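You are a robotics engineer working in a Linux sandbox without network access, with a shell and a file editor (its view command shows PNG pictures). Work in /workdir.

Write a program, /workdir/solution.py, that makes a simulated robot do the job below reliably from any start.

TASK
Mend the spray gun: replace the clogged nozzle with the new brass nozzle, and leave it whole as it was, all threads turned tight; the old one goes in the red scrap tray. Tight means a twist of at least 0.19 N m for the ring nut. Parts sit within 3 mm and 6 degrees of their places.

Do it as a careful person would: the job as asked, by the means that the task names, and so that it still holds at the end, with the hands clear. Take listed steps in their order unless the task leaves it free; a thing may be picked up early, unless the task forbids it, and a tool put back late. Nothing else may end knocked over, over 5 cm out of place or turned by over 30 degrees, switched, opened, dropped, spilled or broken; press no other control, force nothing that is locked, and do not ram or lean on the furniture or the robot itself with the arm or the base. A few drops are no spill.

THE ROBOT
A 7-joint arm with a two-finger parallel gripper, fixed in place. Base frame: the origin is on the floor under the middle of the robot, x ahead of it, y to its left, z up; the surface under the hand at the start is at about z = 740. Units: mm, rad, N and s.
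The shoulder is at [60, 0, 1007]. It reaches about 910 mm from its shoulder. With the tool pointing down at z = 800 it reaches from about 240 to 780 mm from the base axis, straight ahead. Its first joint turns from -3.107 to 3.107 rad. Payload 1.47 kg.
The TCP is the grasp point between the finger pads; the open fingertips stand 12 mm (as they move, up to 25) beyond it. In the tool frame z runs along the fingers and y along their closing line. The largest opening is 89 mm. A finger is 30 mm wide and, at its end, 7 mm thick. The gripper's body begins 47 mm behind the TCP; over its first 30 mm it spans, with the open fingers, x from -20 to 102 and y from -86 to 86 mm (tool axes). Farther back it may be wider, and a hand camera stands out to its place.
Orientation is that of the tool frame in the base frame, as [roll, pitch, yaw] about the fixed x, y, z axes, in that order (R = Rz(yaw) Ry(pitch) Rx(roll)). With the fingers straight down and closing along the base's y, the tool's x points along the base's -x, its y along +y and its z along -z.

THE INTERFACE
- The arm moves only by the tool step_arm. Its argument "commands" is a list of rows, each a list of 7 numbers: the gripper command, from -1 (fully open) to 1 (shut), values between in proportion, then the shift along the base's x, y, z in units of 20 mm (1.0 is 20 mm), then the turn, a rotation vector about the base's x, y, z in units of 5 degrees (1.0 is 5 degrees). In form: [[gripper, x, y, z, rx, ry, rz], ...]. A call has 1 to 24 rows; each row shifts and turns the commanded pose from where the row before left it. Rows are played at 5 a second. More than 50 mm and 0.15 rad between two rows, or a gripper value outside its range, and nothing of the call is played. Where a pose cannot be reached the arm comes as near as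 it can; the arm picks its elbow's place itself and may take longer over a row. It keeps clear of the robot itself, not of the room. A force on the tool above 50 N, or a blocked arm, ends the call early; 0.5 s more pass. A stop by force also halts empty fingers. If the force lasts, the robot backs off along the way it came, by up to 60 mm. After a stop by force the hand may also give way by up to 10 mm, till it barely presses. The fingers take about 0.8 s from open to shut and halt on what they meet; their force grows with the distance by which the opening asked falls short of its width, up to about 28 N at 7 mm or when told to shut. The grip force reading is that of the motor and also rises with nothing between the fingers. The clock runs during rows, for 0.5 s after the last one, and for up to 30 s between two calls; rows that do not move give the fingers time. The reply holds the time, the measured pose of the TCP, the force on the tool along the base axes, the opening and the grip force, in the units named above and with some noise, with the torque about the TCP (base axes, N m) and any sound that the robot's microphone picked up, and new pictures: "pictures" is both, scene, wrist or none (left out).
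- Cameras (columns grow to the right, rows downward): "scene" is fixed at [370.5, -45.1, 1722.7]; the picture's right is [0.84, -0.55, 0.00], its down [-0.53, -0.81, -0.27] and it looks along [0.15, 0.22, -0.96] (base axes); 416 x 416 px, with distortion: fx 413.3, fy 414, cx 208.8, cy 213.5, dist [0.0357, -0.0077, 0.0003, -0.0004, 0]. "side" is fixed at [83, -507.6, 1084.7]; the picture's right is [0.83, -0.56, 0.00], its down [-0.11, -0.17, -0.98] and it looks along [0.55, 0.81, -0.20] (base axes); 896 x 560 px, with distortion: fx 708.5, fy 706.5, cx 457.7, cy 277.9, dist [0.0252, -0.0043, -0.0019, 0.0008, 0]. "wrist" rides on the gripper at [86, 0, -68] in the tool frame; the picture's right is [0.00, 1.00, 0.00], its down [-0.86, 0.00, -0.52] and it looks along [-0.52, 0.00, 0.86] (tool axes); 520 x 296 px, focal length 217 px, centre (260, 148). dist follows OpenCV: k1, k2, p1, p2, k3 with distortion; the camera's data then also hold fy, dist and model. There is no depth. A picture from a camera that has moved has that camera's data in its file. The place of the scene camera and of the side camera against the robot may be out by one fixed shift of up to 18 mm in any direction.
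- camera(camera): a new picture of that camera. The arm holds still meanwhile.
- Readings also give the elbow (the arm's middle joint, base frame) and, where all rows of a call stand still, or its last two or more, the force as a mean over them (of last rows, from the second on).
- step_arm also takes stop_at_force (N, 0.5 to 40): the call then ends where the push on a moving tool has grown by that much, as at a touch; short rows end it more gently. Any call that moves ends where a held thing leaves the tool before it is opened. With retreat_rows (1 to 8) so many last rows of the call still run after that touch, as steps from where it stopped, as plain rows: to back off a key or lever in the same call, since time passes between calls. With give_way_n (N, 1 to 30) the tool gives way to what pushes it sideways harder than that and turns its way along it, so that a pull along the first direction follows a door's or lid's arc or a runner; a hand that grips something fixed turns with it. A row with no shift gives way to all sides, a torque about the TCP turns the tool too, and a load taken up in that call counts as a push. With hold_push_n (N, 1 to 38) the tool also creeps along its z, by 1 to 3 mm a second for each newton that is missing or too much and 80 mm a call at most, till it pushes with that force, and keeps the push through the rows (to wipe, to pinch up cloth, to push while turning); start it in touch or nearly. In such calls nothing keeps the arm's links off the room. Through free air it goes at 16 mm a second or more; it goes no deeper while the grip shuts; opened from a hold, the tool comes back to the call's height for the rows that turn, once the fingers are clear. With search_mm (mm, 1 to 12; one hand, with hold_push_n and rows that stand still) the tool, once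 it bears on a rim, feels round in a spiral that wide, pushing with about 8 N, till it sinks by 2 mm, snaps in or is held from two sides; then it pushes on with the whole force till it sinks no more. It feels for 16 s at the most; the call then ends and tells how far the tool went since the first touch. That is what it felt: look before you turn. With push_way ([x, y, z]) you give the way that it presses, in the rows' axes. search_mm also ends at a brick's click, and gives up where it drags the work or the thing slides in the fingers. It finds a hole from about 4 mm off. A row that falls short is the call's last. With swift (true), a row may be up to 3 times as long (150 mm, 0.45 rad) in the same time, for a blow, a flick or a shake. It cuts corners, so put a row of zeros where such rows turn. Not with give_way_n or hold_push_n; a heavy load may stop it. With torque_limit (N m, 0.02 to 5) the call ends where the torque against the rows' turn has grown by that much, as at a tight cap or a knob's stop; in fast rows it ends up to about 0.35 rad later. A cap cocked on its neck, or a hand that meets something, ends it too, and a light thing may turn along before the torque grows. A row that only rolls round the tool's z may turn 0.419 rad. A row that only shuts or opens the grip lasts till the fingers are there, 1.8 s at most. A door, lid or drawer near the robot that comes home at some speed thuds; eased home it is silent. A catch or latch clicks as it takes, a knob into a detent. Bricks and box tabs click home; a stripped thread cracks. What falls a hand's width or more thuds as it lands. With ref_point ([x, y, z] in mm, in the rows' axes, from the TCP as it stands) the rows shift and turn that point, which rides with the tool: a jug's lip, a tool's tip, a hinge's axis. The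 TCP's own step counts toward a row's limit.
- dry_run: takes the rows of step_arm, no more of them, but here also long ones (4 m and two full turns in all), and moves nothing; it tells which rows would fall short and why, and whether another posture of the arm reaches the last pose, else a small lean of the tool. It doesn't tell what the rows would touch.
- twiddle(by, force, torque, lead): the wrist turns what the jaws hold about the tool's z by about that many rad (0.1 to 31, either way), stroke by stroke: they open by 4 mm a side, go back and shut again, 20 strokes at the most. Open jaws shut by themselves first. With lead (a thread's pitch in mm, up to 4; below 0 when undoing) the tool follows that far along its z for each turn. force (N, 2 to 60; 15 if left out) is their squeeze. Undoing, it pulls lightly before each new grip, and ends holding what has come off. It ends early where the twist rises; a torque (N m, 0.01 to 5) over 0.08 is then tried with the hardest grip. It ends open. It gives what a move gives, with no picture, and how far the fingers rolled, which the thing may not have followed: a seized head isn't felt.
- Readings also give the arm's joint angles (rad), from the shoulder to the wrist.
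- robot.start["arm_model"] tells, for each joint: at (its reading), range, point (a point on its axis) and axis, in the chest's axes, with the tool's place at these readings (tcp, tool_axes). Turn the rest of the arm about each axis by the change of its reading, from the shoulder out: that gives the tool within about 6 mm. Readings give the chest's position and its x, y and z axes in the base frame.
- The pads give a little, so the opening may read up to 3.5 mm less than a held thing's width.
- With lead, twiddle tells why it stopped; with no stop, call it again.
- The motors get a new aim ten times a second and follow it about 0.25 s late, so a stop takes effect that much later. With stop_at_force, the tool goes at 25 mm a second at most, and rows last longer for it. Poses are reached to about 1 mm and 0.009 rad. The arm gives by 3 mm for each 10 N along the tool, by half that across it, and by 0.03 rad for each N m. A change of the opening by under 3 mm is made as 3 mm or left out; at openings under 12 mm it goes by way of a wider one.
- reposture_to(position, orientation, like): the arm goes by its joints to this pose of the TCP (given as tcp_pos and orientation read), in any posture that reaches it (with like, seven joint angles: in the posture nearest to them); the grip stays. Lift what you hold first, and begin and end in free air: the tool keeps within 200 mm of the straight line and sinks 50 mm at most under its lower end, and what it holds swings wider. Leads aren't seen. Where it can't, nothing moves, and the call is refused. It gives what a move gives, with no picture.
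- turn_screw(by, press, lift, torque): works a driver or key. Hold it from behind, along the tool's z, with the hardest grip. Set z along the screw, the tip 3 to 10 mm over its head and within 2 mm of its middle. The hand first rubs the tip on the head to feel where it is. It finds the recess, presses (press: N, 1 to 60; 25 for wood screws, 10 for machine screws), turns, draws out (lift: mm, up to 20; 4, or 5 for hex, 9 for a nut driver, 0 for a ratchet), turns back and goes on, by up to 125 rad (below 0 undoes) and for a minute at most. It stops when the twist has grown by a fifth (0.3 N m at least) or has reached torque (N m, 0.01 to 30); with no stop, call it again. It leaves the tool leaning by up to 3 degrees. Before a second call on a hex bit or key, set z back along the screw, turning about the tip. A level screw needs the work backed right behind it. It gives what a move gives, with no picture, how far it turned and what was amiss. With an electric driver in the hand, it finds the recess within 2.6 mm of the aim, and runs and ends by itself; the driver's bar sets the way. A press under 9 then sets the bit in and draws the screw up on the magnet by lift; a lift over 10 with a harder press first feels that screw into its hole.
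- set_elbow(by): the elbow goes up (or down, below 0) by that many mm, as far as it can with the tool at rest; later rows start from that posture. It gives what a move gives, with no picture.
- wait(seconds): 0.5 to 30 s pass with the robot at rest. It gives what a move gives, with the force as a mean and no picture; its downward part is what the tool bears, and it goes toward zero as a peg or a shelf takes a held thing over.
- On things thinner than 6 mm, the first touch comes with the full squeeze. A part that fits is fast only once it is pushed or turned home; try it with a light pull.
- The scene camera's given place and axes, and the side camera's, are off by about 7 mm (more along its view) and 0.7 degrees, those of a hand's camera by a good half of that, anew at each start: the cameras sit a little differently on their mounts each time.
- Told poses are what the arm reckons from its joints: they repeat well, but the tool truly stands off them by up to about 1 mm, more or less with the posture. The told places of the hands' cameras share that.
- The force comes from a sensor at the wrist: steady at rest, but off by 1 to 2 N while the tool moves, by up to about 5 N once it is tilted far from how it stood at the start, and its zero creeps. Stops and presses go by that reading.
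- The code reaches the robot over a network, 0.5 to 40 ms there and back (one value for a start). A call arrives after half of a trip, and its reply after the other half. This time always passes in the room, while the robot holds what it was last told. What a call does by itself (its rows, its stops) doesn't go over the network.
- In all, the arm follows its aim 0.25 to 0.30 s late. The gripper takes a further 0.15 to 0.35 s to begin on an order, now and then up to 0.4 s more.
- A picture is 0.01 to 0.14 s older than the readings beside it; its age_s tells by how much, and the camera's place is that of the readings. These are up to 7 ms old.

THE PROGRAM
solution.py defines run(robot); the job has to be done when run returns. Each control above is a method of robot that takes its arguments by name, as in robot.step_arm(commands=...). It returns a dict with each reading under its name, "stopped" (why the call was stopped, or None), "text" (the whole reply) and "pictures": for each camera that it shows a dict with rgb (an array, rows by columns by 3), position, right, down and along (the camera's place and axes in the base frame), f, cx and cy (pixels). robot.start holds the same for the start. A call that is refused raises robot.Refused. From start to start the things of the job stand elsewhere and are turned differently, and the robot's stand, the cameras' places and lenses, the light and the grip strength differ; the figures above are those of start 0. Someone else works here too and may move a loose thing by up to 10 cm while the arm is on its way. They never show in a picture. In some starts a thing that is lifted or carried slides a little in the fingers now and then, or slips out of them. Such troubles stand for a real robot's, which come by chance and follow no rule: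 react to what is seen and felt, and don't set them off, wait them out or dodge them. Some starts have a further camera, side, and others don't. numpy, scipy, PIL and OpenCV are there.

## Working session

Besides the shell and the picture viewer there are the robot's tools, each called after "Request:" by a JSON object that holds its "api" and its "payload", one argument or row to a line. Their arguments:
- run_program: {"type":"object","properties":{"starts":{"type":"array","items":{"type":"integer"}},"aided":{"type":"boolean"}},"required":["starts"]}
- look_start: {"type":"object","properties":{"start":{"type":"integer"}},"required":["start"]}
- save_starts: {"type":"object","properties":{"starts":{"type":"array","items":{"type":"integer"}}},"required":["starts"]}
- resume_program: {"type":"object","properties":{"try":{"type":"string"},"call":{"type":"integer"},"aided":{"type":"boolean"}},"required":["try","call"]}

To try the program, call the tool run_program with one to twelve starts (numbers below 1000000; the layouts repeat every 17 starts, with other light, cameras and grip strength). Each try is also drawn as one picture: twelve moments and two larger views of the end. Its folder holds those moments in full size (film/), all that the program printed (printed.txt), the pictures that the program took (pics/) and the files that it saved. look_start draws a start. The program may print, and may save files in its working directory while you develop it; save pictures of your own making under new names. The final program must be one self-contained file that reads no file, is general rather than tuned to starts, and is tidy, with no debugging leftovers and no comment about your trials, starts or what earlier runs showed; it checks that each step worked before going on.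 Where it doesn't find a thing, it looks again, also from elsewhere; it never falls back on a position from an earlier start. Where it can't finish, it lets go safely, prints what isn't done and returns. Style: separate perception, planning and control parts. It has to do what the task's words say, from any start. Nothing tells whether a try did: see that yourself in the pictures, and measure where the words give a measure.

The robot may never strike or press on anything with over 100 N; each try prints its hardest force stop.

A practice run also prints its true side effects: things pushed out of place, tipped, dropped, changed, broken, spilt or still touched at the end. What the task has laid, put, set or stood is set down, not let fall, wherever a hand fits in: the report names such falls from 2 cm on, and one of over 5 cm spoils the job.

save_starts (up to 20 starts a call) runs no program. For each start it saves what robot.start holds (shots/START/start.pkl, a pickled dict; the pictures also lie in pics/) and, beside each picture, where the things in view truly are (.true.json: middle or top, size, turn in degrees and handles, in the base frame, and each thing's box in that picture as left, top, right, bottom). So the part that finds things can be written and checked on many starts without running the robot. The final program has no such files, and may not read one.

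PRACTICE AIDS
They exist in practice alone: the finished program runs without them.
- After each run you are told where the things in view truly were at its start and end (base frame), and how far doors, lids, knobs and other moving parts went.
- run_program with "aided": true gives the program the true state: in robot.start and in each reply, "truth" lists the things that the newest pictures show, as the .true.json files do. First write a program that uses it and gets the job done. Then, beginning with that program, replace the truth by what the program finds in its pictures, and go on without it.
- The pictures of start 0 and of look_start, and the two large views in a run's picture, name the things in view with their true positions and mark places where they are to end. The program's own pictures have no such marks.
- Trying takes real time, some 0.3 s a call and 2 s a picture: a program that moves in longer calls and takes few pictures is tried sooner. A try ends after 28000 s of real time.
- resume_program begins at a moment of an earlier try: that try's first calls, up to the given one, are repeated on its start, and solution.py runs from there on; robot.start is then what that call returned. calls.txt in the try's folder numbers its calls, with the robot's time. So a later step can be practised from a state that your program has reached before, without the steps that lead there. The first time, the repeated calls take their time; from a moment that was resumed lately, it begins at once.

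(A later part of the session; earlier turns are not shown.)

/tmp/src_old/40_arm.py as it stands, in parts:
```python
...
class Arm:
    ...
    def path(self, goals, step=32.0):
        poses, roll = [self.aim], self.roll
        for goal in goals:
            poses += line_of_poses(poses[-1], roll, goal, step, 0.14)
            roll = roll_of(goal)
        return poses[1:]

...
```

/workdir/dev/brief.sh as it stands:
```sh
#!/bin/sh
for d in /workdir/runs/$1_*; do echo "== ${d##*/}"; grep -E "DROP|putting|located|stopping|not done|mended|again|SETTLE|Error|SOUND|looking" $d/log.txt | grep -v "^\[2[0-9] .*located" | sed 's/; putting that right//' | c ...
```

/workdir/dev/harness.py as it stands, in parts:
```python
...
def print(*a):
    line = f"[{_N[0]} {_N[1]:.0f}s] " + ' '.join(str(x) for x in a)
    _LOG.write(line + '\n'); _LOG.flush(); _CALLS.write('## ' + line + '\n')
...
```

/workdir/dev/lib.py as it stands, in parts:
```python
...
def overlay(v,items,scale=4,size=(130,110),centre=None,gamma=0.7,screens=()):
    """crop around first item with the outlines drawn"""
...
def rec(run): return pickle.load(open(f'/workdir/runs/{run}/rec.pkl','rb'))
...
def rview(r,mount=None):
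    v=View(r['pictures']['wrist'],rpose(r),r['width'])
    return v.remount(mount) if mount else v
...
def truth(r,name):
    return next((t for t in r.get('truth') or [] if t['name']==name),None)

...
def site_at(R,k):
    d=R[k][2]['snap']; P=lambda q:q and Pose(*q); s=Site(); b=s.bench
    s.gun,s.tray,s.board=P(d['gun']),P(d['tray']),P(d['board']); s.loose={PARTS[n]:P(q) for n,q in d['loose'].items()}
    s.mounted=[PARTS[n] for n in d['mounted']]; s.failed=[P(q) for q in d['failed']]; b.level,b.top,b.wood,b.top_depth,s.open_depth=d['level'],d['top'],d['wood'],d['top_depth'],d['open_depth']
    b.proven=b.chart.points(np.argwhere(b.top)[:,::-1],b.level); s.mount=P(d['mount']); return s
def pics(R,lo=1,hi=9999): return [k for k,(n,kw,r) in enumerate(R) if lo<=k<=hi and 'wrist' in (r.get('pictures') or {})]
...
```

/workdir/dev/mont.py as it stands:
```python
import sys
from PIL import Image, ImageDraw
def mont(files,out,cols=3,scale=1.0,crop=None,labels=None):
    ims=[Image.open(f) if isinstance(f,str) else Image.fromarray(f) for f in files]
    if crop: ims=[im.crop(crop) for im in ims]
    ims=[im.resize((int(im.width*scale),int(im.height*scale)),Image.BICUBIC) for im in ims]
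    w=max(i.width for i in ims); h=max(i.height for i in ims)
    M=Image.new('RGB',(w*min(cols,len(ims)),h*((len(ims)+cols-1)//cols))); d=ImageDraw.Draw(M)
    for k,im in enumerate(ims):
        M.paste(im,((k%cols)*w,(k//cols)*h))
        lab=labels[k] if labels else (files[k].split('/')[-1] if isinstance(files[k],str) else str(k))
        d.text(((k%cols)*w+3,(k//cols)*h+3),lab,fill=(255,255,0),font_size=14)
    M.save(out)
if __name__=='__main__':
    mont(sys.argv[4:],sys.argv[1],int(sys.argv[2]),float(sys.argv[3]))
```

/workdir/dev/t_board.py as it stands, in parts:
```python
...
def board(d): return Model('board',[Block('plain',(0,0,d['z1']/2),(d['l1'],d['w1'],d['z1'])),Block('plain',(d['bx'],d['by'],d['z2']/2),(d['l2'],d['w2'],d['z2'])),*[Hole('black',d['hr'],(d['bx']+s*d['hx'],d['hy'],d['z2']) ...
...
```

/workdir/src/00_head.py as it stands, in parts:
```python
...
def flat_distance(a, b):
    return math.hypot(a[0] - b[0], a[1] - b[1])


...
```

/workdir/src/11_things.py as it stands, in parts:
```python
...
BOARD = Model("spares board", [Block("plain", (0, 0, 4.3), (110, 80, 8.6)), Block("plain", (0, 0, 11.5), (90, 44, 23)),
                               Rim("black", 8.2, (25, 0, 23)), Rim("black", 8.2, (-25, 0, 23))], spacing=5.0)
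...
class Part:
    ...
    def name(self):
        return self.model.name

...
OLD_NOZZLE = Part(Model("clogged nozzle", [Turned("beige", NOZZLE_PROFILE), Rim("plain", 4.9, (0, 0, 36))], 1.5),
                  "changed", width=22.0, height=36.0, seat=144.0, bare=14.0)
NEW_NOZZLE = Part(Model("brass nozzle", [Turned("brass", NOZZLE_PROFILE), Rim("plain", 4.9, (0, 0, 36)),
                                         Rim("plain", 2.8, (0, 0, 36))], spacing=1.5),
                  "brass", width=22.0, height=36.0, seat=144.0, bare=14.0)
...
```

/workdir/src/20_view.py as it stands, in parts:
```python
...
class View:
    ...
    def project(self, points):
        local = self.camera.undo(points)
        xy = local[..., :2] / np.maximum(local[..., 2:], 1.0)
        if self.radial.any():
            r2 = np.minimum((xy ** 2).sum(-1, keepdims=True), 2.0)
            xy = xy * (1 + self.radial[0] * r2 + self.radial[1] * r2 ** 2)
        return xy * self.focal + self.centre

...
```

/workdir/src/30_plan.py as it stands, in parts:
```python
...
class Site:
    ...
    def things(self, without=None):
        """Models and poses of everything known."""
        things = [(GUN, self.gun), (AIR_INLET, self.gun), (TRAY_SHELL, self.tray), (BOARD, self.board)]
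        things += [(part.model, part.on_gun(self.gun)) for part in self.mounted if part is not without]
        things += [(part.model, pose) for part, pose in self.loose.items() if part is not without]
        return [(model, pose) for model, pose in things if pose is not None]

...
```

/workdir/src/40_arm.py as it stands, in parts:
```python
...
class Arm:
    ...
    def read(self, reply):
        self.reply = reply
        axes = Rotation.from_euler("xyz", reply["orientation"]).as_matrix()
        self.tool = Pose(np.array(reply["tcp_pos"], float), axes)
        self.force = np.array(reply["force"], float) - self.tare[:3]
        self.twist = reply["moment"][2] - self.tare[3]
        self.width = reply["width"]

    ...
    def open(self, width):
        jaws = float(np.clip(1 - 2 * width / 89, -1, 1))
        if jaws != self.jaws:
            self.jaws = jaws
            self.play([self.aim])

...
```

Request:
{"api": "run_program", "payload": {
  "starts": [64,68,69,70,71,72,73,74,75,76,77,78],
  "aided": true
}}

```text
start 64: the program ran to its end; ended at 545 s after 252 calls; force stops 0; side effects: none; picture: runs/026_start64/film.png
truly, at the start (base frame, mm): plaster spray gun middle [568.0, 190.0, 818.0], turned -52.0 degrees; brass nozzle middle [539.0, 408.0, 751.0], turned 114.0 degrees; air cap middle [543.0, 222.0, 914.0], turned -52.0 degrees; ring nut middle [543.0, 222.0, 893.0], turned -52.0 degrees; clogged nozzle middle [543.0, 222.0, 902.0], turned -52.0 degrees; gun scrap top [603.0, -14.0, 744.0], turned -83.0 degrees
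truly, at the end (base frame, mm): plaster spray gun middle [568.0, 190.0, 818.0], turned -52.0 degrees; brass nozzle middle [543.0, 221.0, 902.0], turned 103.0 degrees; air cap middle [543.0, 221.0, 914.0], turned -52.0 degrees; ring nut middle [543.0, 221.0, 893.0], turned -170.0 degrees; clogged nozzle middle [603.0, -15.0, 762.0], turned -81.0 degrees; gun scrap top [603.0, -14.0, 744.0], turned -83.0 degrees; red scrap tray middle [603.0, -14.0, 752.0], turned -83.0 degrees; spray gun leaflet middle [866.0, 161.0, 873.0], turned -82.0 degrees; blue work shorts middle [794.0, -277.0, 773.0], its own corners (two of the hem, then the upper outer ends) [[784.0, -322.0, 741.0], [913.0, -313.0, 741.0], [912.0, -209.0, 746.0], [764.0, -183.0, 742.0]], the middle of its top edge [870.0, -256.0, 741.0], 18% lying open

start 68: the program ran to its end; ended at 526 s after 248 calls; force stops 0; side effects: none; picture: runs/026_start68/film.png
truly, at the start (base frame, mm): plaster spray gun middle [517.0, 159.0, 818.0], turned -79.0 degrees; brass nozzle middle [545.0, 429.0, 758.0], turned 88.0 degrees; air cap middle [510.0, 198.0, 914.0], turned -79.0 degrees; ring nut middle [510.0, 198.0, 893.0], turned -79.0 degrees; clogged nozzle middle [510.0, 198.0, 902.0], turned -79.0 degrees; gun scrap top [587.0, -76.0, 744.0], turned -80.0 degrees; red scrap tray middle [587.0, -76.0, 752.0], turned -80.0 degrees
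truly, at the end (base frame, mm): plaster spray gun middle [517.0, 159.0, 818.0], turned -79.0 degrees; brass nozzle middle [510.0, 198.0, 902.0], turned 95.0 degrees; air cap middle [604.0, -314.0, 757.0], turned -105.0 degrees; ring nut middle [365.0, 175.0, 751.0], turned -144.0 degrees; clogged nozzle middle [588.0, -74.0, 762.0], turned -141.0 degrees; gun scrap top [588.0, -76.0, 744.0], turned -80.0 degrees; red scrap tray middle [588.0, -76.0, 752.0], turned -80.0 degrees

start 69: the program ran to its end; ended at 839 s after 374 calls; force stops 0; side effects: none; picture: runs/026_start69/film.png
truly, at the start (base frame, mm): plaster spray gun middle [428.0, -522.0, 818.0], turned -132.0 degrees; brass nozzle middle [567.0, -313.0, 758.0], turned -98.0 degrees; air cap middle [455.0, -492.0, 914.0], turned -132.0 degrees; ring nut middle [455.0, -492.0, 893.0], turned -132.0 degrees; clogged nozzle middle [455.0, -492.0, 902.0], turned -132.0 degrees; gun scrap top [123.0, -592.0, 744.0], turned -114.0 degrees
truly, at the end (base frame, mm): plaster spray gun middle [428.0, -522.0, 818.0], turned -132.0 degrees; brass nozzle middle [456.0, -492.0, 902.0], turned 46.0 degrees; air cap middle [456.0, -492.0, 914.0], turned -133.0 degrees; ring nut middle [455.0, -492.0, 893.0], turned 174.0 degrees; clogged nozzle middle [124.0, -592.0, 755.0], turned -55.0 degrees; gun scrap top [123.0, -592.0, 744.0], turned -114.0 degrees; red scrap tray middle [123.0, -592.0, 752.0], turned -114.0 degrees; blue work shorts middle [119.0, -934.0, 773.0], its own corners (two of the hem, then the upper outer ends) [[79.0, -958.0, 741.0], [177.0, -1044.0, 741.0], [250.0, -969.0, 746.0], [164.0, -847.0, 742.0]], the middle of its top edge [187.0, -973.0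, 741.0], 18% lying open

start 70: the program ran to its end; ended at 592 s after 276 calls; force stops 0; side effects: none; picture: runs/026_start70/film.png
truly, at the start (base frame, mm): plaster spray gun middle [592.0, 417.0, 818.0], turned -45.0 degrees; brass nozzle middle [394.0, 462.0, 758.0], turned 15.0 degrees; air cap middle [563.0, 445.0, 914.0], turned -45.0 degrees; ring nut middle [563.0, 445.0, 893.0], turned -45.0 degrees; clogged nozzle middle [563.0, 445.0, 902.0], turned -45.0 degrees; gun scrap top [691.0, 156.0, 744.0], turned -17.0 degrees
truly, at the end (base frame, mm): plaster spray gun middle [592.0, 417.0, 818.0], turned -45.0 degrees; brass nozzle middle [564.0, 445.0, 902.0], turned -29.0 degrees; air cap middle [563.0, 445.0, 914.0], turned 134.0 degrees; ring nut middle [563.0, 445.0, 893.0], turned -172.0 degrees; clogged nozzle middle [693.0, 155.0, 762.0], turned -45.0 degrees; gun scrap top [691.0, 156.0, 744.0], turned -17.0 degrees; red scrap tray middle [691.0, 156.0, 752.0], turned -17.0 degrees; blue work shorts middle [1005.0, 119.0, 773.0], its own corners (two of the hem, then the upper outer ends) [[1029.0, 80.0, 741.0], [1114.0, 177.0, 741.0], [1040.0, 251.0, 746.0], [917.0, 164.0, 742.0]], the middle of its top edge [1043.0, 187.0, 741.0], 18% lying open

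start 71: the program ran to its end; ended at 597 s after 261 calls; force stops 0; side effects: none; picture: runs/026_start71/film.png
truly, at the start (base frame, mm): plaster spray gun middle [525.0, 132.0, 818.0], turned -69.0 degrees; brass nozzle middle [559.0, 345.0, 768.0], turned 34.0 degrees; air cap middle [511.0, 170.0, 914.0], turned -69.0 degrees; ring nut middle [511.0, 170.0, 893.0], turned -69.0 degrees; clogged nozzle middle [511.0, 170.0, 902.0], turned -69.0 degrees; gun scrap top [596.0, -131.0, 744.0], turned -88.0 degrees; red scrap tray middle [596.0, -131.0, 752.0], turned -88.0 degrees
truly, at the end (base frame, mm): plaster spray gun middle [525.0, 132.0, 818.0], turned -69.0 degrees; brass nozzle middle [511.0, 170.0, 902.0], turned 19.0 degrees; air cap middle [512.0, -393.0, 757.0], turned -139.0 degrees; ring nut middle [385.0, 98.0, 751.0], turned -135.0 degrees; clogged nozzle middle [597.0, -130.0, 755.0], turned -95.0 degrees; gun scrap top [596.0, -131.0, 744.0], turned -88.0 degrees; red scrap tray middle [596.0, -131.0, 752.0], turned -88.0 degrees

start 72: the program ran to its end; ended at 915 s after 357 calls; force stops 0; side effects: gun air cap on the floor; gun clogged was dropped, not set down; picture: runs/026_start72/film.png
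truly, at the start (base frame, mm): plaster spray gun middle [427.0, 363.0, 818.0], turned -73.0 degrees; brass nozzle middle [261.0, 544.0, 758.0], turned -45.0 degrees; air cap middle [416.0, 401.0, 914.0], turned -73.0 degrees; ring nut middle [416.0, 401.0, 893.0], turned -73.0 degrees; clogged nozzle middle [416.0, 401.0, 902.0], turned -73.0 degrees; gun scrap top [616.0, 241.0, 744.0], turned -51.0 degrees
truly, at the end (base frame, mm): plaster spray gun middle [427.0, 363.0, 818.0], turned -73.0 degrees; brass nozzle middle [415.0, 402.0, 902.0], turned -125.0 degrees; air cap middle [-585.0, 481.0, 17.0], turned 12.0 degrees; ring nut middle [290.0, 325.0, 751.0], turned -138.0 degrees; clogged nozzle middle [431.0, 802.0, 751.0], turned 78.0 degrees; gun scrap top [616.0, 241.0, 744.0], turned -51.0 degrees
truly, parts that move: brown carton left bottom flap turns from 90 (shut) to 0 (open) degrees: 0 at the start, 0 to 0 on the way, 0 at the end; brown carton front bottom flap turns from 90 (shut) to 0 (open) degrees: 0 at the start, 0 to 0 on the way, 0 at the end; brown carton back bottom flap turns from 90 (shut) to 0 (open) degrees: 0 at the start, 0 to 0 on the way, 0 at the end; brown carton right bottom flap turns from 90 (shut) to 0 (open) degrees: -0 at the start, -0 to -0 on the way, -0 at the end

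start 73: the program ran to its end; ended at 840 s after 364 calls; force stops 0; side effects: none; picture: runs/026_start73/film.png
truly, at the start (base frame, mm): plaster spray gun middle [498.0, -182.0, 818.0], turned -160.0 degrees; brass nozzle middle [638.0, 50.0, 751.0], turned -102.0 degrees; air cap middle [536.0, -168.0, 914.0], turned -160.0 degrees; ring nut middle [536.0, -168.0, 893.0], turned -160.0 degrees; clogged nozzle middle [536.0, -168.0, 902.0], turned -160.0 degrees; gun scrap top [555.0, -435.0, 744.0], turned -90.0 degrees
truly, at the end (base frame, mm): plaster spray gun middle [498.0, -182.0, 818.0], turned -160.0 degrees; brass nozzle middle [537.0, -168.0, 902.0], turned -156.0 degrees; air cap middle [537.0, -168.0, 914.0], turned -160.0 degrees; ring nut middle [536.0, -168.0, 893.0], turned 143.0 degrees; clogged nozzle middle [556.0, -438.0, 755.0], turned 157.0 degrees; gun scrap top [556.0, -435.0, 744.0], turned -90.0 degrees; red scrap tray middle [556.0, -435.0, 752.0], turned -90.0 degrees; blue work shorts middle [744.0, -676.0, 773.0], its own corners (two of the hem, then the upper outer ends) [[734.0, -722.0, 741.0], [863.0, -713.0, 741.0], [862.0, -609.0, 746.0], [714.0, -583.0, 742.0]], the middle of its top edge [820.0, -656.0, 741.0], 18% lying open; spray gun leaflet middle [894.0, -232.0, 873.0], turned -87.0 degrees

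start 74: the program ran to its end; ended at 755 s after 319 calls; force stops 0; side effects: gun clogged was dropped, not set down; picture: runs/026_start74/film.png
truly, at the start (base frame, mm): plaster spray gun middle [640.0, 231.0, 818.0], turned -123.0 degrees; brass nozzle middle [555.0, 459.0, 758.0], turned -75.0 degrees; air cap middle [662.0, 265.0, 914.0], turned -123.0 degrees; ring nut middle [662.0, 265.0, 893.0], turned -123.0 degrees; clogged nozzle middle [662.0, 265.0, 902.0], turned -123.0 degrees; gun scrap top [569.0, 29.0, 744.0], turned -90.0 degrees
truly, at the end (base frame, mm): plaster spray gun middle [640.0, 231.0, 818.0], turned -123.0 degrees; brass nozzle middle [662.0, 265.0, 902.0], turned -96.0 degrees; air cap middle [662.0, 266.0, 914.0], turned -123.0 degrees; ring nut middle [662.0, 265.0, 893.0], turned -140.0 degrees; clogged nozzle middle [599.0, 432.0, 751.0], turned 143.0 degrees; gun scrap top [569.0, 29.0, 744.0], turned -90.0 degrees; red scrap tray middle [569.0, 29.0, 752.0], turned -90.0 degrees; blue work shorts middle [744.0, -227.0, 773.0], its own corners (two of the hem, then the upper outer ends) [[734.0, -272.0, 741.0], [863.0, -263.0, 741.0], [862.0, -159.0, 746.0], [714.0, -133.0, 742.0]], the middle of its top edge [820.0, -206.0, 741.0], 18% lying open; spray gun leaflet middle [880.0, 217.0, 873.0], turned -88.0 degrees
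truly, parts that move: brown carton back bottom flap turns from 90 (shut) to 0 (open) degrees: 0 at the start, 0 to 0 on the way, 0 at the end; brown carton right bottom flap turns from 90 (shut) to 0 (open) degrees: -0 at the start, -0 to -0 on the way, -0 at the end

start 75: the program ran to its end; ended at 331 s after 156 calls; force stops 0; side effects: none; picture: runs/026_start75/film.png
truly, at the start (base frame, mm): plaster spray gun middle [547.0, 184.0, 818.0], turned -153.0 degrees; brass nozzle middle [607.0, 401.0, 758.0], turned -63.0 degrees; air cap middle [583.0, 203.0, 914.0], turned -153.0 degrees; ring nut middle [583.0, 203.0, 893.0], turned -153.0 degrees; clogged nozzle middle [583.0, 203.0, 902.0], turned -153.0 degrees; gun scrap top [587.0, -26.0, 744.0], turned -90.0 degrees; red scrap tray middle [587.0, -26.0, 752.0], turned -90.0 degrees
truly, at the end (base frame, mm): plaster spray gun middle [547.0, 184.0, 818.0], turned -153.0 degrees; brass nozzle middle [692.0, 538.0, 751.0], turned -118.0 degrees; air cap middle [440.0, 0.0, 758.0], turned 175.0 degrees; ring nut middle [466.0, 300.0, 751.0], turned 142.0 degrees; clogged nozzle middle [586.0, -26.0, 762.0], turned 176.0 degrees; gun scrap top [588.0, -26.0, 744.0], turned -90.0 degrees; spares board middle [556.0, 442.0, 751.0], turned -90.0 degrees; spray gun leaflet middle [847.0, 151.0, 873.0], turned -77.0 degrees

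start 76: the program ran to its end; ended at 1471 s after 459 calls; force stops 0; side effects: gun clogged on the floor; gun clogged was dropped, not set down; picture: runs/026_start76/film.png
truly, at the start (base frame, mm): plaster spray gun middle [634.0, -220.0, 818.0], turned -60.0 degrees; brass nozzle middle [611.0, 92.0, 758.0], turned -176.0 degrees; air cap middle [614.0, -185.0, 914.0], turned -60.0 degrees; ring nut middle [614.0, -185.0, 893.0], turned -60.0 degrees; clogged nozzle middle [614.0, -185.0, 902.0], turned -60.0 degrees; gun scrap top [541.0, -428.0, 744.0], turned -90.0 degrees; spares board middle [580.0, 25.0, 751.0], turned -90.0 degrees
truly, at the end (base frame, mm): plaster spray gun middle [634.0, -220.0, 818.0], turned -60.0 degrees; brass nozzle middle [615.0, -184.0, 902.0], turned 130.0 degrees; air cap middle [614.0, -185.0, 914.0], turned -61.0 degrees; ring nut middle [614.0, -185.0, 893.0], turned -151.0 degrees; gun scrap top [541.0, -428.0, 744.0], turned -90.0 degrees; red scrap tray middle [541.0, -428.0, 752.0], turned -90.0 degrees; blue work shorts middle [744.0, -677.0, 773.0], its own corners (two of the hem, then the upper outer ends) [[734.0, -722.0, 741.0], [863.0, -713.0, 741.0], [862.0, -609.0, 746.0], [714.0, -583.0, 742.0]], the middle of its top edge [820.0, -656.0, 741.0], 18% lying open; spray gun leaflet middle [880.0, -256.0, 873.0], turned -97.0 degrees
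truly, parts that move: brown carton front bottom flap turns from 90 (shut) to 0 (open) degrees: 0 at the start, 0 to 0 on the way, 0 at the end; brown carton right bottom flap turns from 90 (shut) to 0 (open) degrees: -0 at the start, -0 to -0 on the way, -0 at the end

start 77: the program ran to its end; ended at 596 s after 270 calls; force stops 0; side effects: none; picture: runs/026_start77/film.png
truly, at the start (base frame, mm): plaster spray gun middle [648.0, -35.0, 818.0], turned -74.0 degrees; brass nozzle middle [714.0, 207.0, 751.0], turned -97.0 degrees; air cap middle [636.0, 4.0, 914.0], turned -74.0 degrees; ring nut middle [636.0, 4.0, 893.0], turned -74.0 degrees; clogged nozzle middle [636.0, 4.0, 902.0], turned -74.0 degrees; gun scrap top [610.0, -290.0, 744.0], turned -61.0 degrees
truly, at the end (base frame, mm): plaster spray gun middle [647.0, -35.0, 818.0], turned -74.0 degrees; brass nozzle middle [636.0, 3.0, 902.0], turned 143.0 degrees; air cap middle [636.0, 4.0, 914.0], turned -74.0 degrees; ring nut middle [636.0, 4.0, 893.0], turned 102.0 degrees; clogged nozzle middle [612.0, -292.0, 762.0], turned -71.0 degrees; gun scrap top [610.0, -290.0, 744.0], turned -61.0 degrees; red scrap tray middle [610.0, -290.0, 752.0], turned -61.0 degrees; spray gun leaflet middle [885.0, -157.0, 873.0], turned -81.0 degrees; blue work shorts middle [794.0, -527.0, 773.0], its own corners (two of the hem, then the upper outer ends) [[784.0, -572.0, 741.0], [913.0, -563.0, 741.0], [912.0, -459.0, 746.0], [764.0, -433.0, 742.0]], the middle of its top edge [870.0, -506.0, 741.0], 18% lying open

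start 78: the program ran to its end; ended at 474 s after 216 calls; force stops 0; side effects: none; picture: runs/026_start78/film.png
truly, at the start (base frame, mm): plaster spray gun middle [487.0, 155.0, 818.0], turned -76.0 degrees; brass nozzle middle [616.0, 422.0, 767.0], turned 172.0 degrees; air cap middle [477.0, 194.0, 914.0], turned -76.0 degrees; ring nut middle [477.0, 194.0, 893.0], turned -76.0 degrees; clogged nozzle middle [477.0, 194.0, 902.0], turned -76.0 degrees; gun scrap top [522.0, -77.0, 744.0], turned -129.0 degrees
truly, at the end (base frame, mm): plaster spray gun middle [487.0, 155.0, 818.0], turned -76.0 degrees; brass nozzle middle [478.0, 194.0, 902.0], turned 160.0 degrees; air cap middle [477.0, 194.0, 914.0], turned -76.0 degrees; ring nut middle [477.0, 194.0, 893.0], turned -170.0 degrees; clogged nozzle middle [522.0, -79.0, 762.0], turned 163.0 degrees; gun scrap top [522.0, -77.0, 744.0], turned -129.0 degrees; red scrap tray middle [522.0, -77.0, 752.0], turned -129.0 degrees; blue work shorts middle [744.0, -327.0, 773.0], its own corners (two of the hem, then the upper outer ends) [[734.0, -372.0, 741.0], [863.0, -363.0, 741.0], [862.0, -259.0, 746.0], [714.0, -233.0, 742.0]], the middle of its top edge [820.0, -306.0, 741.0], 18% lying open; spray gun leaflet middle [865.0, 121.0, 873.0], turned -83.0 degrees
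```

```bash
cd /workdir; dev/brief.sh 026 | grep -v "located" | cut -c1-140
```

```text
== 026_start64
[69 134s] DROP ring nut [548.2 215.6 966.8] -> ([553.0, 207.0, 913.0], -145.0, 59)
[70 135s] the ring nut has slipped out
[106 220s] DROP clogged nozzle [544.5 228.3 968.7] -> ([553.0, 229.0, 914.0], -51.0, 0)
[107 221s] the clogged nozzle has slipped out
[149 312s] SETTLE [-0.7 -0.5 -0.2] [-1.4  0.1 -0. ]
[169 354s] search [-0.2  0.5 -0.7] [ 0.2 -0.1  1.1] stopped in row 2: it sank and bears again, or is held from two sides; the comm
[195 416s] the ring nut isn't where it was
[252 545s] the spray gun is mended
== 026_start68
[79 157s] DROP air cap [518.9 193.9 964.6] -> ([515.0, 192.0, 922.0], -81.0, 26)
[80 158s] the air cap has slipped out
[118 246s] DROP brass nozzle [532.1 343.2 971.5] -> ([503.0, 321.0, 751.0], 99.0, 90)
[119 247s] the brass nozzle has slipped out
[137 295s] SETTLE [-0.1  0.  -0.5] [-1.8  1.7  0.1]
[152 327s] DROP brass nozzle [441.  376.2 828.5] -> ([439.0, 373.0, 758.0], 115.0, 0)
[153 328s] the brass nozzle has slipped out
[182 395s] DROP air cap [485.9 215.8 972.1] -> ([522.0, -388.0, 757.0], -161.0, 100)
[183 397s] the air cap has slipped out
[246 524s] stopping: the air cap can't be found
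[248 526s] not done: the air cap and the ring nut aren't both in place; the ring nut isn't tight
== 026_start69
[70 134s] DROP ring nut [ 460.6 -491.6  968.3] -> ([458.0, -495.0, 920.0], 152.0, 20)
[71 136s] the ring nut has slipped out
[96 196s] DROP air cap [ 464.2 -490.8  965.5] -> ([460.0, -490.0, 921.0], -130.0, 19)
[97 198s] the air cap has slipped out
[119 251s] the clogged nozzle has slipped out
[166 395s] the brass nozzle has slipped out
[182 429s] the brass nozzle has slipped out
[198 466s] the brass nozzle has slipped out
[211 493s] DROP brass nozzle [ 467.4 -344.9  812.2] -> ([387.0, -328.0, 751.0], 69.0, 90)
[212 494s] the brass nozzle has slipped out
[229 533s] DROP brass nozzle [ 352.3 -269.4  815.5] -> ([352.0, -262.0, 751.0], 54.0, 90)
[230 535s] the brass nozzle has slipped out
[306 704s] DROP ring nut [ 375.9 -387.6  997.1] -> ([384.0, -385.0, 751.0], -167.0, 0)
[307 706s] the ring nut has slipped out
[374 838s] the spray gun is mended
== 026_start70
[68 131s] DROP ring nut [556.4 445.7 971.5] -> ([550.0, 458.0, 914.0], -132.0, 59)
[69 133s] the ring nut has slipped out
[94 194s] DROP air cap [555.3 447.2 966.6] -> ([382.0, 734.0, 758.0], -136.0, 0)
[95 195s] the air cap has slipped out
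[128 277s] DROP clogged nozzle [553.6 442.5 969.5] -> ([554.0, 442.0, 914.0], -45.0, 0)
[129 278s] the clogged nozzle has slipped out
[199 444s] the ring nut isn't where it was
[276 592s] the spray gun is mended
== 026_start71
[67 135s] DROP ring nut [510.9 165.8 970.6] -> ([511.0, 168.0, 919.0], -133.0, 22)
[68 137s] the ring nut has slipped out
[91 188s] DROP air cap [514.6 171.3 969.7] -> ([515.0, 171.0, 921.0], -73.0, 15)
[92 190s] the air cap has slipped out
[116 250s] DROP clogged nozzle [517.6 164.  966.5] -> ([518.0, 165.0, 914.0], -69.0, 0)
[117 252s] the clogged nozzle has slipped out
[128 276s] the clogged nozzle has slipped out
[180 433s] search [-0.6 -0.3 -0.5] [ 0.5 -0.2  0.9] stopped in row 2: it sank and bears again, or is held from two sides; the comm
[195 467s] DROP air cap [448.6 215.5 972.2] -> ([411.0, -416.0, 757.0], 164.0, 100)
[196 469s] the air cap has slipped out
[259 595s] stopping: the air cap can't be found
[261 597s] not done: the air cap and the ring nut aren't both in place; the ring nut isn't tight
== 026_start72
[79 155s] DROP air cap [420.1 395.2 966. ] -> ([640.0, 109.0, 757.0], 59.0, 100)
[80 156s] the air cap has slipped out
[112 236s] DROP clogged nozzle [418.4 395.4 971.8] -> ([424.0, 768.0, 751.0], -102.0, 90)
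[113 237s] the clogged nozzle has slipped out
[195 582s] DROP brass nozzle [337.7 473.  972.9] -> ([360.0, 505.0, 751.0], -30.0, 90)
[196 584s] the brass nozzle has slipped out
[218 636s] DROP brass nozzle [281.5 475.2 815.1] -> ([281.0, 477.0, 751.0], -10.0, 90)
[219 637s] the brass nozzle has slipped out
[264 730s] search [-0.2 -0.7 -1.5] [-0.1 -0.5  1.2] stopped in row 2: it sank and bears again, or is held from two sides; the comm
[294 795s] DROP air cap [ 460.3  152.1 1000. ] -> ([-488.0, 635.0, 22.0], -71.0, 110)
[295 796s] the air cap has slipped out
[355 913s] stopping: the air cap can't be found
[357 915s] not done: the clogged nozzle isn't in the tray; the air cap and the ring nut aren't both in place; the ring nut isn't t
== 026_start73
[71 137s] DROP ring nut [ 528.7 -163.7  966.8] -> ([522.0, -173.0, 916.0], 147.0, 51)
[72 139s] the ring nut has slipped out
[74 144s] SETTLE [-0.3  0.2 -3.1] [-0.2  0.  -0.1]
[108 218s] DROP clogged nozzle [ 538.4 -162.5  965.5] -> ([500.0, -327.0, 751.0], 157.0, 90)
[109 220s] the clogged nozzle has slipped out
[187 438s] DROP brass nozzle [495.8  31.9 971.9] -> ([625.0, -67.0, 751.0], -124.0, 90)
[188 440s] the brass nozzle has slipped out
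[204 480s] DROP brass nozzle [539.2  50.3 825.5] -> ([477.0, 55.0, 751.0], -80.0, 90)
[205 482s] the brass nozzle has slipped out
[257 608s] search [-1.   0.1 -1.1] [-0.5 -0.5  0.9] stopped in row 2: it sank and bears again, or is held from two sides; the comm
[266 629s] the air cap isn't where it was
[293 702s] the ring nut isn't where it was
[364 840s] the spray gun is mended
== 026_start74
[69 133s] DROP ring nut [654.4 258.4 965.7] -> ([652.0, 252.0, 915.0], 158.0, 54)
[70 134s] the ring nut has slipped out
[72 139s] SETTLE [-0.1 -0.6 -3.8] [-0.1  0.   0.2]
[95 188s] DROP air cap [666.9 260.3 965.8] -> ([667.0, 262.0, 922.0], -117.0, 22)
[96 190s] the air cap has slipped out
[119 244s] DROP clogged nozzle [655.8 260.9 962.4] -> ([599.0, 432.0, 751.0], 143.0, 90)
[120 245s] the clogged nozzle has slipped out
[151 357s] the fingers met something on the way to the clogged nozzle
[160 397s] the fingers met something on the way to the clogged nozzle
[183 473s] search [-1.9 -0.6 -0.6] [0.  0.2 1.3] stopped in row 2: it sank and bears again, or is held from two sides; the command
[197 503s] DROP air cap [439.1 199.6 821.7] -> ([435.0, 200.0, 758.0], -123.0, 0)
[198 505s] the air cap has slipped out
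[222 566s] the ring nut isn't where it was
[234 592s] the ring nut has slipped out
[246 617s] DROP ring nut [514.5 307.5 966.2] -> ([504.0, 317.0, 751.0], -155.0, 0)
[247 619s] the ring nut has slipped out
[319 755s] not done: the clogged nozzle isn't in the tray
== 026_start75
[79 154s] DROP air cap [576.3 200.1 970.5] -> ([583.0, 203.0, 914.0], -154.0, 0)
[80 155s] the air cap has slipped out
[117 236s] DROP brass nozzle [595.6 316.2 971.8] -> ([688.0, 530.0, 751.0], -118.0, 90)
[118 238s] the brass nozzle has slipped out
[144 296s] the brass nozzle isn't where it was
[150 315s] the brass nozzle isn't where it was
[154 322s] stopping: there is no room to take the brass nozzle
[156 331s] not done: the brass nozzle isn't on the gun; the air cap and the ring nut aren't both in place; the ring nut isn't tigh
== 026_start76
[70 132s] DROP ring nut [ 606.2 -187.4  965.5] -> ([519.0, -48.0, 753.0], 35.0, 175)
[71 134s] the ring nut has slipped out
[91 192s] the air cap has slipped out
[103 221s] DROP air cap [ 625.8 -183.8  963.2] -> ([677.0, -149.0, 756.0], -61.0, 134)
[104 223s] the air cap has slipped out
[125 293s] DROP clogged nozzle [ 608.4 -190.5  970.8] -> ([951.0, 208.0, 751.0], -131.0, 90)
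[126 295s] the clogged nozzle has slipped out
[192 540s] the air cap isn't where it was
[260 721s] the ring nut has slipped out
[330 853s] the jaws didn't shut on the clogged nozzle
[374 1057s] the clogged nozzle isn't where it was
[459 1471s] not done: the clogged nozzle isn't in the tray
== 026_start77
[81 174s] DROP air cap [640.5   6.1 963.4] -> ([636.0, 3.0, 914.0], -85.0, 0)
[82 175s] the air cap has slipped out
[106 227s] DROP clogged nozzle [641.1   9.6 967.1] -> ([641.0, 11.0, 914.0], -71.0, 0)
[107 229s] the clogged nozzle has slipped out
[133 282s] DROP brass nozzle [514.3 249.3 816. ] -> ([507.0, 251.0, 751.0], -68.0, 90)
[134 283s] the brass nozzle has slipped out
[165 358s] search [-1.1 -0.6 -1.5] [-0.5 -0.9  0.9] stopped in row 2: it sank and bears again, or is held from two sides; the comm
[180 391s] DROP air cap [ 536.3 -104.1  971.5] -> ([538.0, -84.0, 758.0], -125.0, 0)
[181 393s] the air cap has slipped out
[270 596s] the spray gun is mended
== 026_start78
[67 135s] DROP ring nut [477.7 197.1 967.2] -> ([478.0, 195.0, 919.0], -140.0, 22)
[68 136s] the ring nut has slipped out
[91 191s] DROP air cap [476.7 199.7 963.1] -> ([476.0, 201.0, 922.0], -74.0, 24)
[92 192s] the air cap has slipped out
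[134 291s] search [-0.2 -0.7 -1.3] [-0.3  0.5  0.8] stopped in row 2: it sank and bears again, or is held from two sides; the comm
[216 474s] the spray gun is mended
```

```bash
cd /workdir && cat > dev/t_slips.py <<'E'
import sys,re; sys.path.insert(0,'/workdir/dev')
from lib import *
n=0
for d in [d for a in sys.argv[1:] for d in sorted(glob.glob(f'/workdir/runs/{a}_*'))]:
    if not os.path.exists(d+'/rec.pkl'): continue
    L=open(d+'/log.txt').read().split('\n'); R=None; n+=1
    for i,line in enumerate(L):
        m=re.match(r'\[(\d+) \d+s\] the (.*) has slipped out',line)
        if m and not any('DROP' in l for l in L[max(i-4,0):i]):
            R=R or rec(os.path.basename(d)); k=int(m[1]); name=m[2]
            w=lambda j:R[j][2].get('width') or 0
            j=k
            while w(j-1)<15 or w(j-1)>w(j)+0 and False: j-=1
            # the call in which the width fell
            j=k-1
            while j>1 and R[j][2].get('finger_force',0) is not None and not (w(j-1)>18 and (R[j-1][1].get('commands') or [[0]])[-1][0]==1 and 'has' not in '' and (R[j][2]['stopped'] or w(j)<w(j-1)-3)) and j>k-5: j-=1
            g=j
            while g>1 and (R[g-1][1].get('commands') or [[1]])[-1][0]==1: g-=1
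            t=next((t for q in range(k,min(k+40,len(R))) if (t:=truth(R[q][2],name))),None)
            p=np.array(R[j][2]['tcp_pos']); p0=np.array(R[g][2]['tcp_pos'])
            print(os.path.basename(d),name[:5],k,'from h%.0f at h%.0f flat %.0f dt %.1f'%(p0[2]-740,p[2]-740,flat_distance(p,p0),R[j][2]['t']-R[g][2]['t']),'->',t and ('%.0f mm h%.0f tilt %d'%(flat_distance(t['centre'],p),t['centre'][2]-740,t['tilt'])))
print(n)
E
python3 dev/t_slips.py 015 016 017 018 020 021 024 025 026
```

```text
015_start0 ring  154 from h23 at h81 flat 0 dt 2.2 -> 17 mm h11 tilt 0
015_start5 brass 125 from h31 at h73 flat 26 dt 1.3 -> 20 mm h11 tilt 90
016_start2 ring  155 from h24 at h258 flat 43 dt 3.9 -> 39 mm h11 tilt 0
016_start7 clogg 97 from h183 at h204 flat 0 dt 2.1 -> 1 mm h162 tilt 0
017_start13 brass 111 from h26 at h77 flat 103 dt 3.5 -> 80 mm h11 tilt 90
017_start13 brass 127 from h27 at h57 flat 58 dt 3.8 -> 35 mm h11 tilt 90
017_start15 brass 143 from h31 at h74 flat 27 dt 1.2 -> 21 mm h11 tilt 90
017_start18 brass 120 from h26 at h76 flat 184 dt 3.4 -> 76 mm h11 tilt 90
017_start19 clogg 207 from h34 at h84 flat 0 dt 1.4 -> 60 mm h15 tilt 90
017_start20 clogg 92 from h184 at h208 flat 0 dt 2.2 -> 1 mm h162 tilt 0
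018_start25 air c 81 from h188 at h233 flat 0 dt 3.6 -> 1 mm h174 tilt 0
018_start25 clogg 106 from h184 at h217 flat 1 dt 2.7 -> 2 mm h162 tilt 0
018_start25 clogg 152 from h27 at h119 flat 134 dt 3.5 -> 27 mm h15 tilt 90
020_start34 air c 125 from h32 at h232 flat 121 dt 3.7 -> 197 mm h17 tilt 100
020_start34 air c 176 from h30 at h69 flat 31 dt 1.3 -> 25 mm h17 tilt 100
020_start36 clogg 92 from h183 at h220 flat 0 dt 3.0 -> 153 mm h11 tilt 90
020_start36 clogg 108 from h167 at h221 flat 32 dt 5.7 -> 187 mm h11 tilt 90
020_start39 brass 104 from h26 at h77 flat 214 dt 3.4 -> 35 mm h11 tilt 90
021_start41 ring  81 from h185 at h244 flat 174 dt 6.3 -> 74 mm h21 tilt 155
021_start41 brass 122 from h38 at h89 flat 0 dt 1.3 -> 8 mm h18 tilt 0
021_start43 brass 147 from h39 at h90 flat 1 dt 1.3 -> 2 mm h18 tilt 0
021_start48 brass 302 from h42 at h57 flat 2 dt 48.1 -> 0 mm h18 tilt 180
021_start48 ring  412 from h22 at h244 flat 0 dt 3.3 -> 238 mm h-683 tilt 180
024_start52 ring  67 from h176 at h55 flat 147 dt 10.8 -> 2 mm h11 tilt 0
024_start52 ring  139 from h24 at h74 flat 1 dt 1.6 -> 5 mm h11 tilt 0
024_start52 ring  151 from h23 at h257 flat 16 dt 4.0 -> 129 mm h11 tilt 0
024_start52 ring  167 from h24 at h258 flat 58 dt 4.1 -> 82 mm h11 tilt 180
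024_start52 ring  210 from h23 at h74 flat 1 dt 1.6 -> 1 mm h11 tilt 0
024_start57 clogg 89 from h182 at h225 flat 0 dt 3.4 -> 90 mm h11 tilt 90
024_start60 clogg 90 from h184 at h212 flat 0 dt 2.4 -> 1 mm h162 tilt 0
024_start60 brass 130 from h30 at h72 flat 20 dt 4.0 -> 44 mm h11 tilt 90
024_start60 brass 145 from h31 at h72 flat 11 dt 1.3 -> 11 mm h11 tilt 90
024_start60 brass 157 from h64 at h64 flat 0 dt 0.0 -> 104 mm h11 tilt 90
024_start61 brass 102 from h50 at h232 flat 96 dt 3.5 -> 192 mm h11 tilt 90
024_start61 air c 192 from h32 at h82 flat 0 dt 1.6 -> 21 mm h18 tilt 0
024_start61 ring  332 from h176 at h205 flat 0 dt 5.5 -> 1 mm h164 tilt 0
025_start66 ring  70 from h177 at h55 flat 150 dt 11.3 -> 0 mm h11 tilt 0
025_start67 ring  263 from h24 at h73 flat 1 dt 1.5 -> 4 mm h11 tilt 0
026_start69 clogg 119 from h183 at h225 flat 1 dt 3.2 -> 131 mm h11 tilt 90
026_start69 brass 166 from h39 at h233 flat 135 dt 4.1 -> 31 mm h11 tilt 90
026_start69 brass 182 from h32 at h73 flat 29 dt 1.5 -> 12 mm h11 tilt 90
026_start69 brass 198 from h30 at h77 flat 18 dt 1.4 -> 11 mm h11 tilt 90
026_start71 clogg 128 from h195 at h230 flat 0 dt 2.9 -> 95 mm h11 tilt 90
026_start74 ring  234 from h74 at h74 flat 0 dt 0.0 -> 24 mm h11 tilt 0
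026_start76 air c 91 from h187 at h208 flat 0 dt 1.8 -> 1 mm h174 tilt 0
026_start76 ring  260 from h37 at h54 flat 12 dt 4.9 -> 14 mm h11 tilt 0
81
```

```bash
cd /workdir && sed -n '/DROP clogged/,/hold brass/p' runs/026_start74/log.txt | cut -c1-170; tail -22 runs/026_start74/log.txt | cut -c1-170; cat > /tmp/a.py <<'E'
import sys; sys.path.insert(0,'/workdir/dev')
from lib import *
R=rec('026_start74'); ims=[]
for k in pics(R,138,160):
    s=site_at(R,k+1); v=rview(R[k][2],s.mount); print(k,[(t['name'][:6],t['centre'],t['yaw'],t['tilt']) for t in R[k][2]['truth'] if t['name'][:4] in('clog','spar','bras')], s.board and s.board.p)
    ims.append(overlay(v,[(m,p) for m,p in s.things() if m in (BOARD,OLD_NOZZLE.model,NEW_NOZZLE.model)],scale=2,size=(260,200),centre=v.project(np.array([[599,432,751.]]))[0]))
cv2.imwrite('/tmp/m.png',np.vstack([np.hstack(ims[:3]),np.hstack(ims[-3:])])[...,::-1])
E
python3 /tmp/a.py
```

```text
[119 244s] DROP clogged nozzle [655.8 260.9 962.4] -> ([599.0, 432.0, 751.0], 143.0, 90)
[120 245s] the clogged nozzle has slipped out; putting that right
[124 252s] head clogged nozzle [661.3 264.7 739.9] None
[128 258s] examine clogged nozzle [655.8 260.9 739.8] None
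[130 284s] tray (array([ 0.7,  0.7, -0.4]), 0.65)
[130 284s] scrap 0.0
[145 319s] examine clogged nozzle [598.  427.  739.8] 0.56
[145 319s] located clogged nozzle [598.7 432.1 750.8] 90.9 53
[148 353s] pick moving clogged nozzle [-0.5 -0.2  0. ] 0.64 -1.32 36 50.0 [0.6 0. ]
[151 357s] the fingers met something on the way to the clogged nozzle; putting that right
[155 364s] examine clogged nozzle [598.7 432.1 739.8] 0.55
[155 364s] located clogged nozzle [598.4 432.2 750.5] 89.9 53
[157 393s] pick moving clogged nozzle [-0.3 -0.2  0. ] 0.38 1.82 -36 50.0 [0.7 0. ]
[160 397s] the fingers met something on the way to the clogged nozzle; putting that right
[164 404s] examine clogged nozzle [598.4 432.2 739.8] 0.53
[164 404s] located clogged nozzle [599.  431.9 751. ] 88.7 53
[168 438s] head clogged nozzle [661.1 264.6 739.9] None
[168 438s] there is no room to take the clogged nozzle
[170 442s] tray (array([-0.6,  1.4,  0. ]), 0.61)
[170 442s] scrap 0.0
[173 449s] pick axial brass nozzle [ 0.2 -0.1  0. ] 0.64 -0.4 0 36.0 [5.9 0. ]
[179 462s] gun [661.5 264.5 739.9] [ 0.5 -0.   0. ] -123.5 0.57
[179 462s] hold brass nozzle [-0.5 -0.1 39.6] (array([-1.1,  0.2, 42.7]), 0.0, 0.47)
[260 648s] gun [661.4 264.9 739.9] [0.  0.3 0. ] -123.5 0.43
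[260 648s] hold ring nut [ 0.2 -0.2 23.6] (array([ 0.3, -0.9, 23.6]), 0.0, 0.38)
[262 654s] set on ring nut True [-0.1 -0.5 -0.9] [ 0.1 -0.1  1.2]
[263 655s] hold ring nut [ 0.3 -0.9 23.6] (array([-0.4, -0.6, 24.2]), 0.0, 0.31)
[267 662s] screw [662.  264.8 914.2] [3.7 0.1 0.6] 0.05 4.0 None
[273 673s] screw [662.3 265.1 912.6] [4.9 2.3 1.4] 0.05 8.0 None
[279 684s] screw [662.3 265.6 910.8] [3.2 2.2 0.8] 0.05 12.0 None
[285 695s] screw [662.  265.2 908.9] [2.3 1.8 2.1] 0.04 16.0 None
[292 710s] screw [662.3 265.5 907.4] [2.4 2.9 2.5] 0.05 20.0 None
[298 720s] screw [661.6 265.2 907.3] [0.2 0.3 0.8] -0.16 21.69 stopped in row 14: the torque grew by the amount asked; the commanded pose is now the measured one
[301 723s] tight 0.2 0.287 [-0.1 -0.3  3.1] 55.6
[303 724s] tight 0.23 0.248 [-0.1  0.1  3.1] 55.6
[305 726s] tight 0.25 0.211 [-0.3  0.   3. ] 55.6
[307 728s] tight 0.28 0.17 [ 0.  -0.3  3.3] 55.6
[309 730s] tight 0.31 0.129 [-0.2 -0.5  2.9] 55.6
[315 739s] head air cap [661.4 264.5 739.9] (array([0.3, 0.3, 0.1]), 0.7, 0.1, 0.5)
[315 739s] head ring nut [661.4 264.5 739.9] (array([-0. ,  0.1,  0. ]), 0.5, 0.0, 0.5)
[315 739s] there is no room to take the clogged nozzle
[317 752s] tray (array([-0.4, -0.1,  0. ]), 0.61)
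[317 752s] scrap 0.0
[319 755s] not done: the clogged nozzle isn't in the tray
[319 755s] END cpu 178
139 [('brass ', [555.0, 459.0, 758.0], -75.0, 0), ('clogge', [599.0, 432.0, 751.0], 143.0, 90), ('spares', [584.0, 504.0, 751.0], -56.0, 0)] [583.84 502.9  739.8 ]
141 [('brass ', [555.0, 459.0, 758.0], -75.0, 0), ('clogge', [599.0, 432.0, 751.0], 143.0, 90)] [583.84 502.9  739.8 ]
143 [('brass ', [555.0, 459.0, 758.0], -75.0, 0), ('clogge', [599.0, 432.0, 751.0], 143.0, 90), ('spares', [584.0, 504.0, 751.0], -56.0, 0)] [583.84 502.9  739.8 ]
145 [('brass ', [555.0, 459.0, 758.0], -75.0, 0), ('clogge', [599.0, 432.0, 751.0], 143.0, 90), ('spares', [584.0, 504.0, 751.0], -56.0, 0)] [583.68 503.37 739.8 ]
148 [('brass ', [555.0, 459.0, 758.0], -75.0, 0), ('clogge', [599.0, 432.0, 751.0], 143.0, 90), ('spares', [584.0, 504.0, 751.0], -56.0, 0)] [583.68 503.37 739.8 ]
153 [('brass ', [555.0, 459.0, 758.0], -75.0, 0), ('clogge', [599.0, 432.0, 751.0], 143.0, 90), ('spares', [584.0, 504.0, 751.0], -56.0, 0)] [583.68 503.37 739.8 ]
155 [('brass ', [555.0, 459.0, 758.0], -75.0, 0), ('clogge', [599.0, 432.0, 751.0], 143.0, 90), ('spares', [584.0, 504.0, 751.0], -56.0, 0)] [583.78 503.89 739.8 ]
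157 [('brass ', [555.0, 459.0, 758.0], -75.0, 0), ('clogge', [599.0, 432.0, 751.0], 143.0, 90), ('spares', [584.0, 504.0, 751.0], -56.0, 0)] [583.78 503.89 739.8 ]
```

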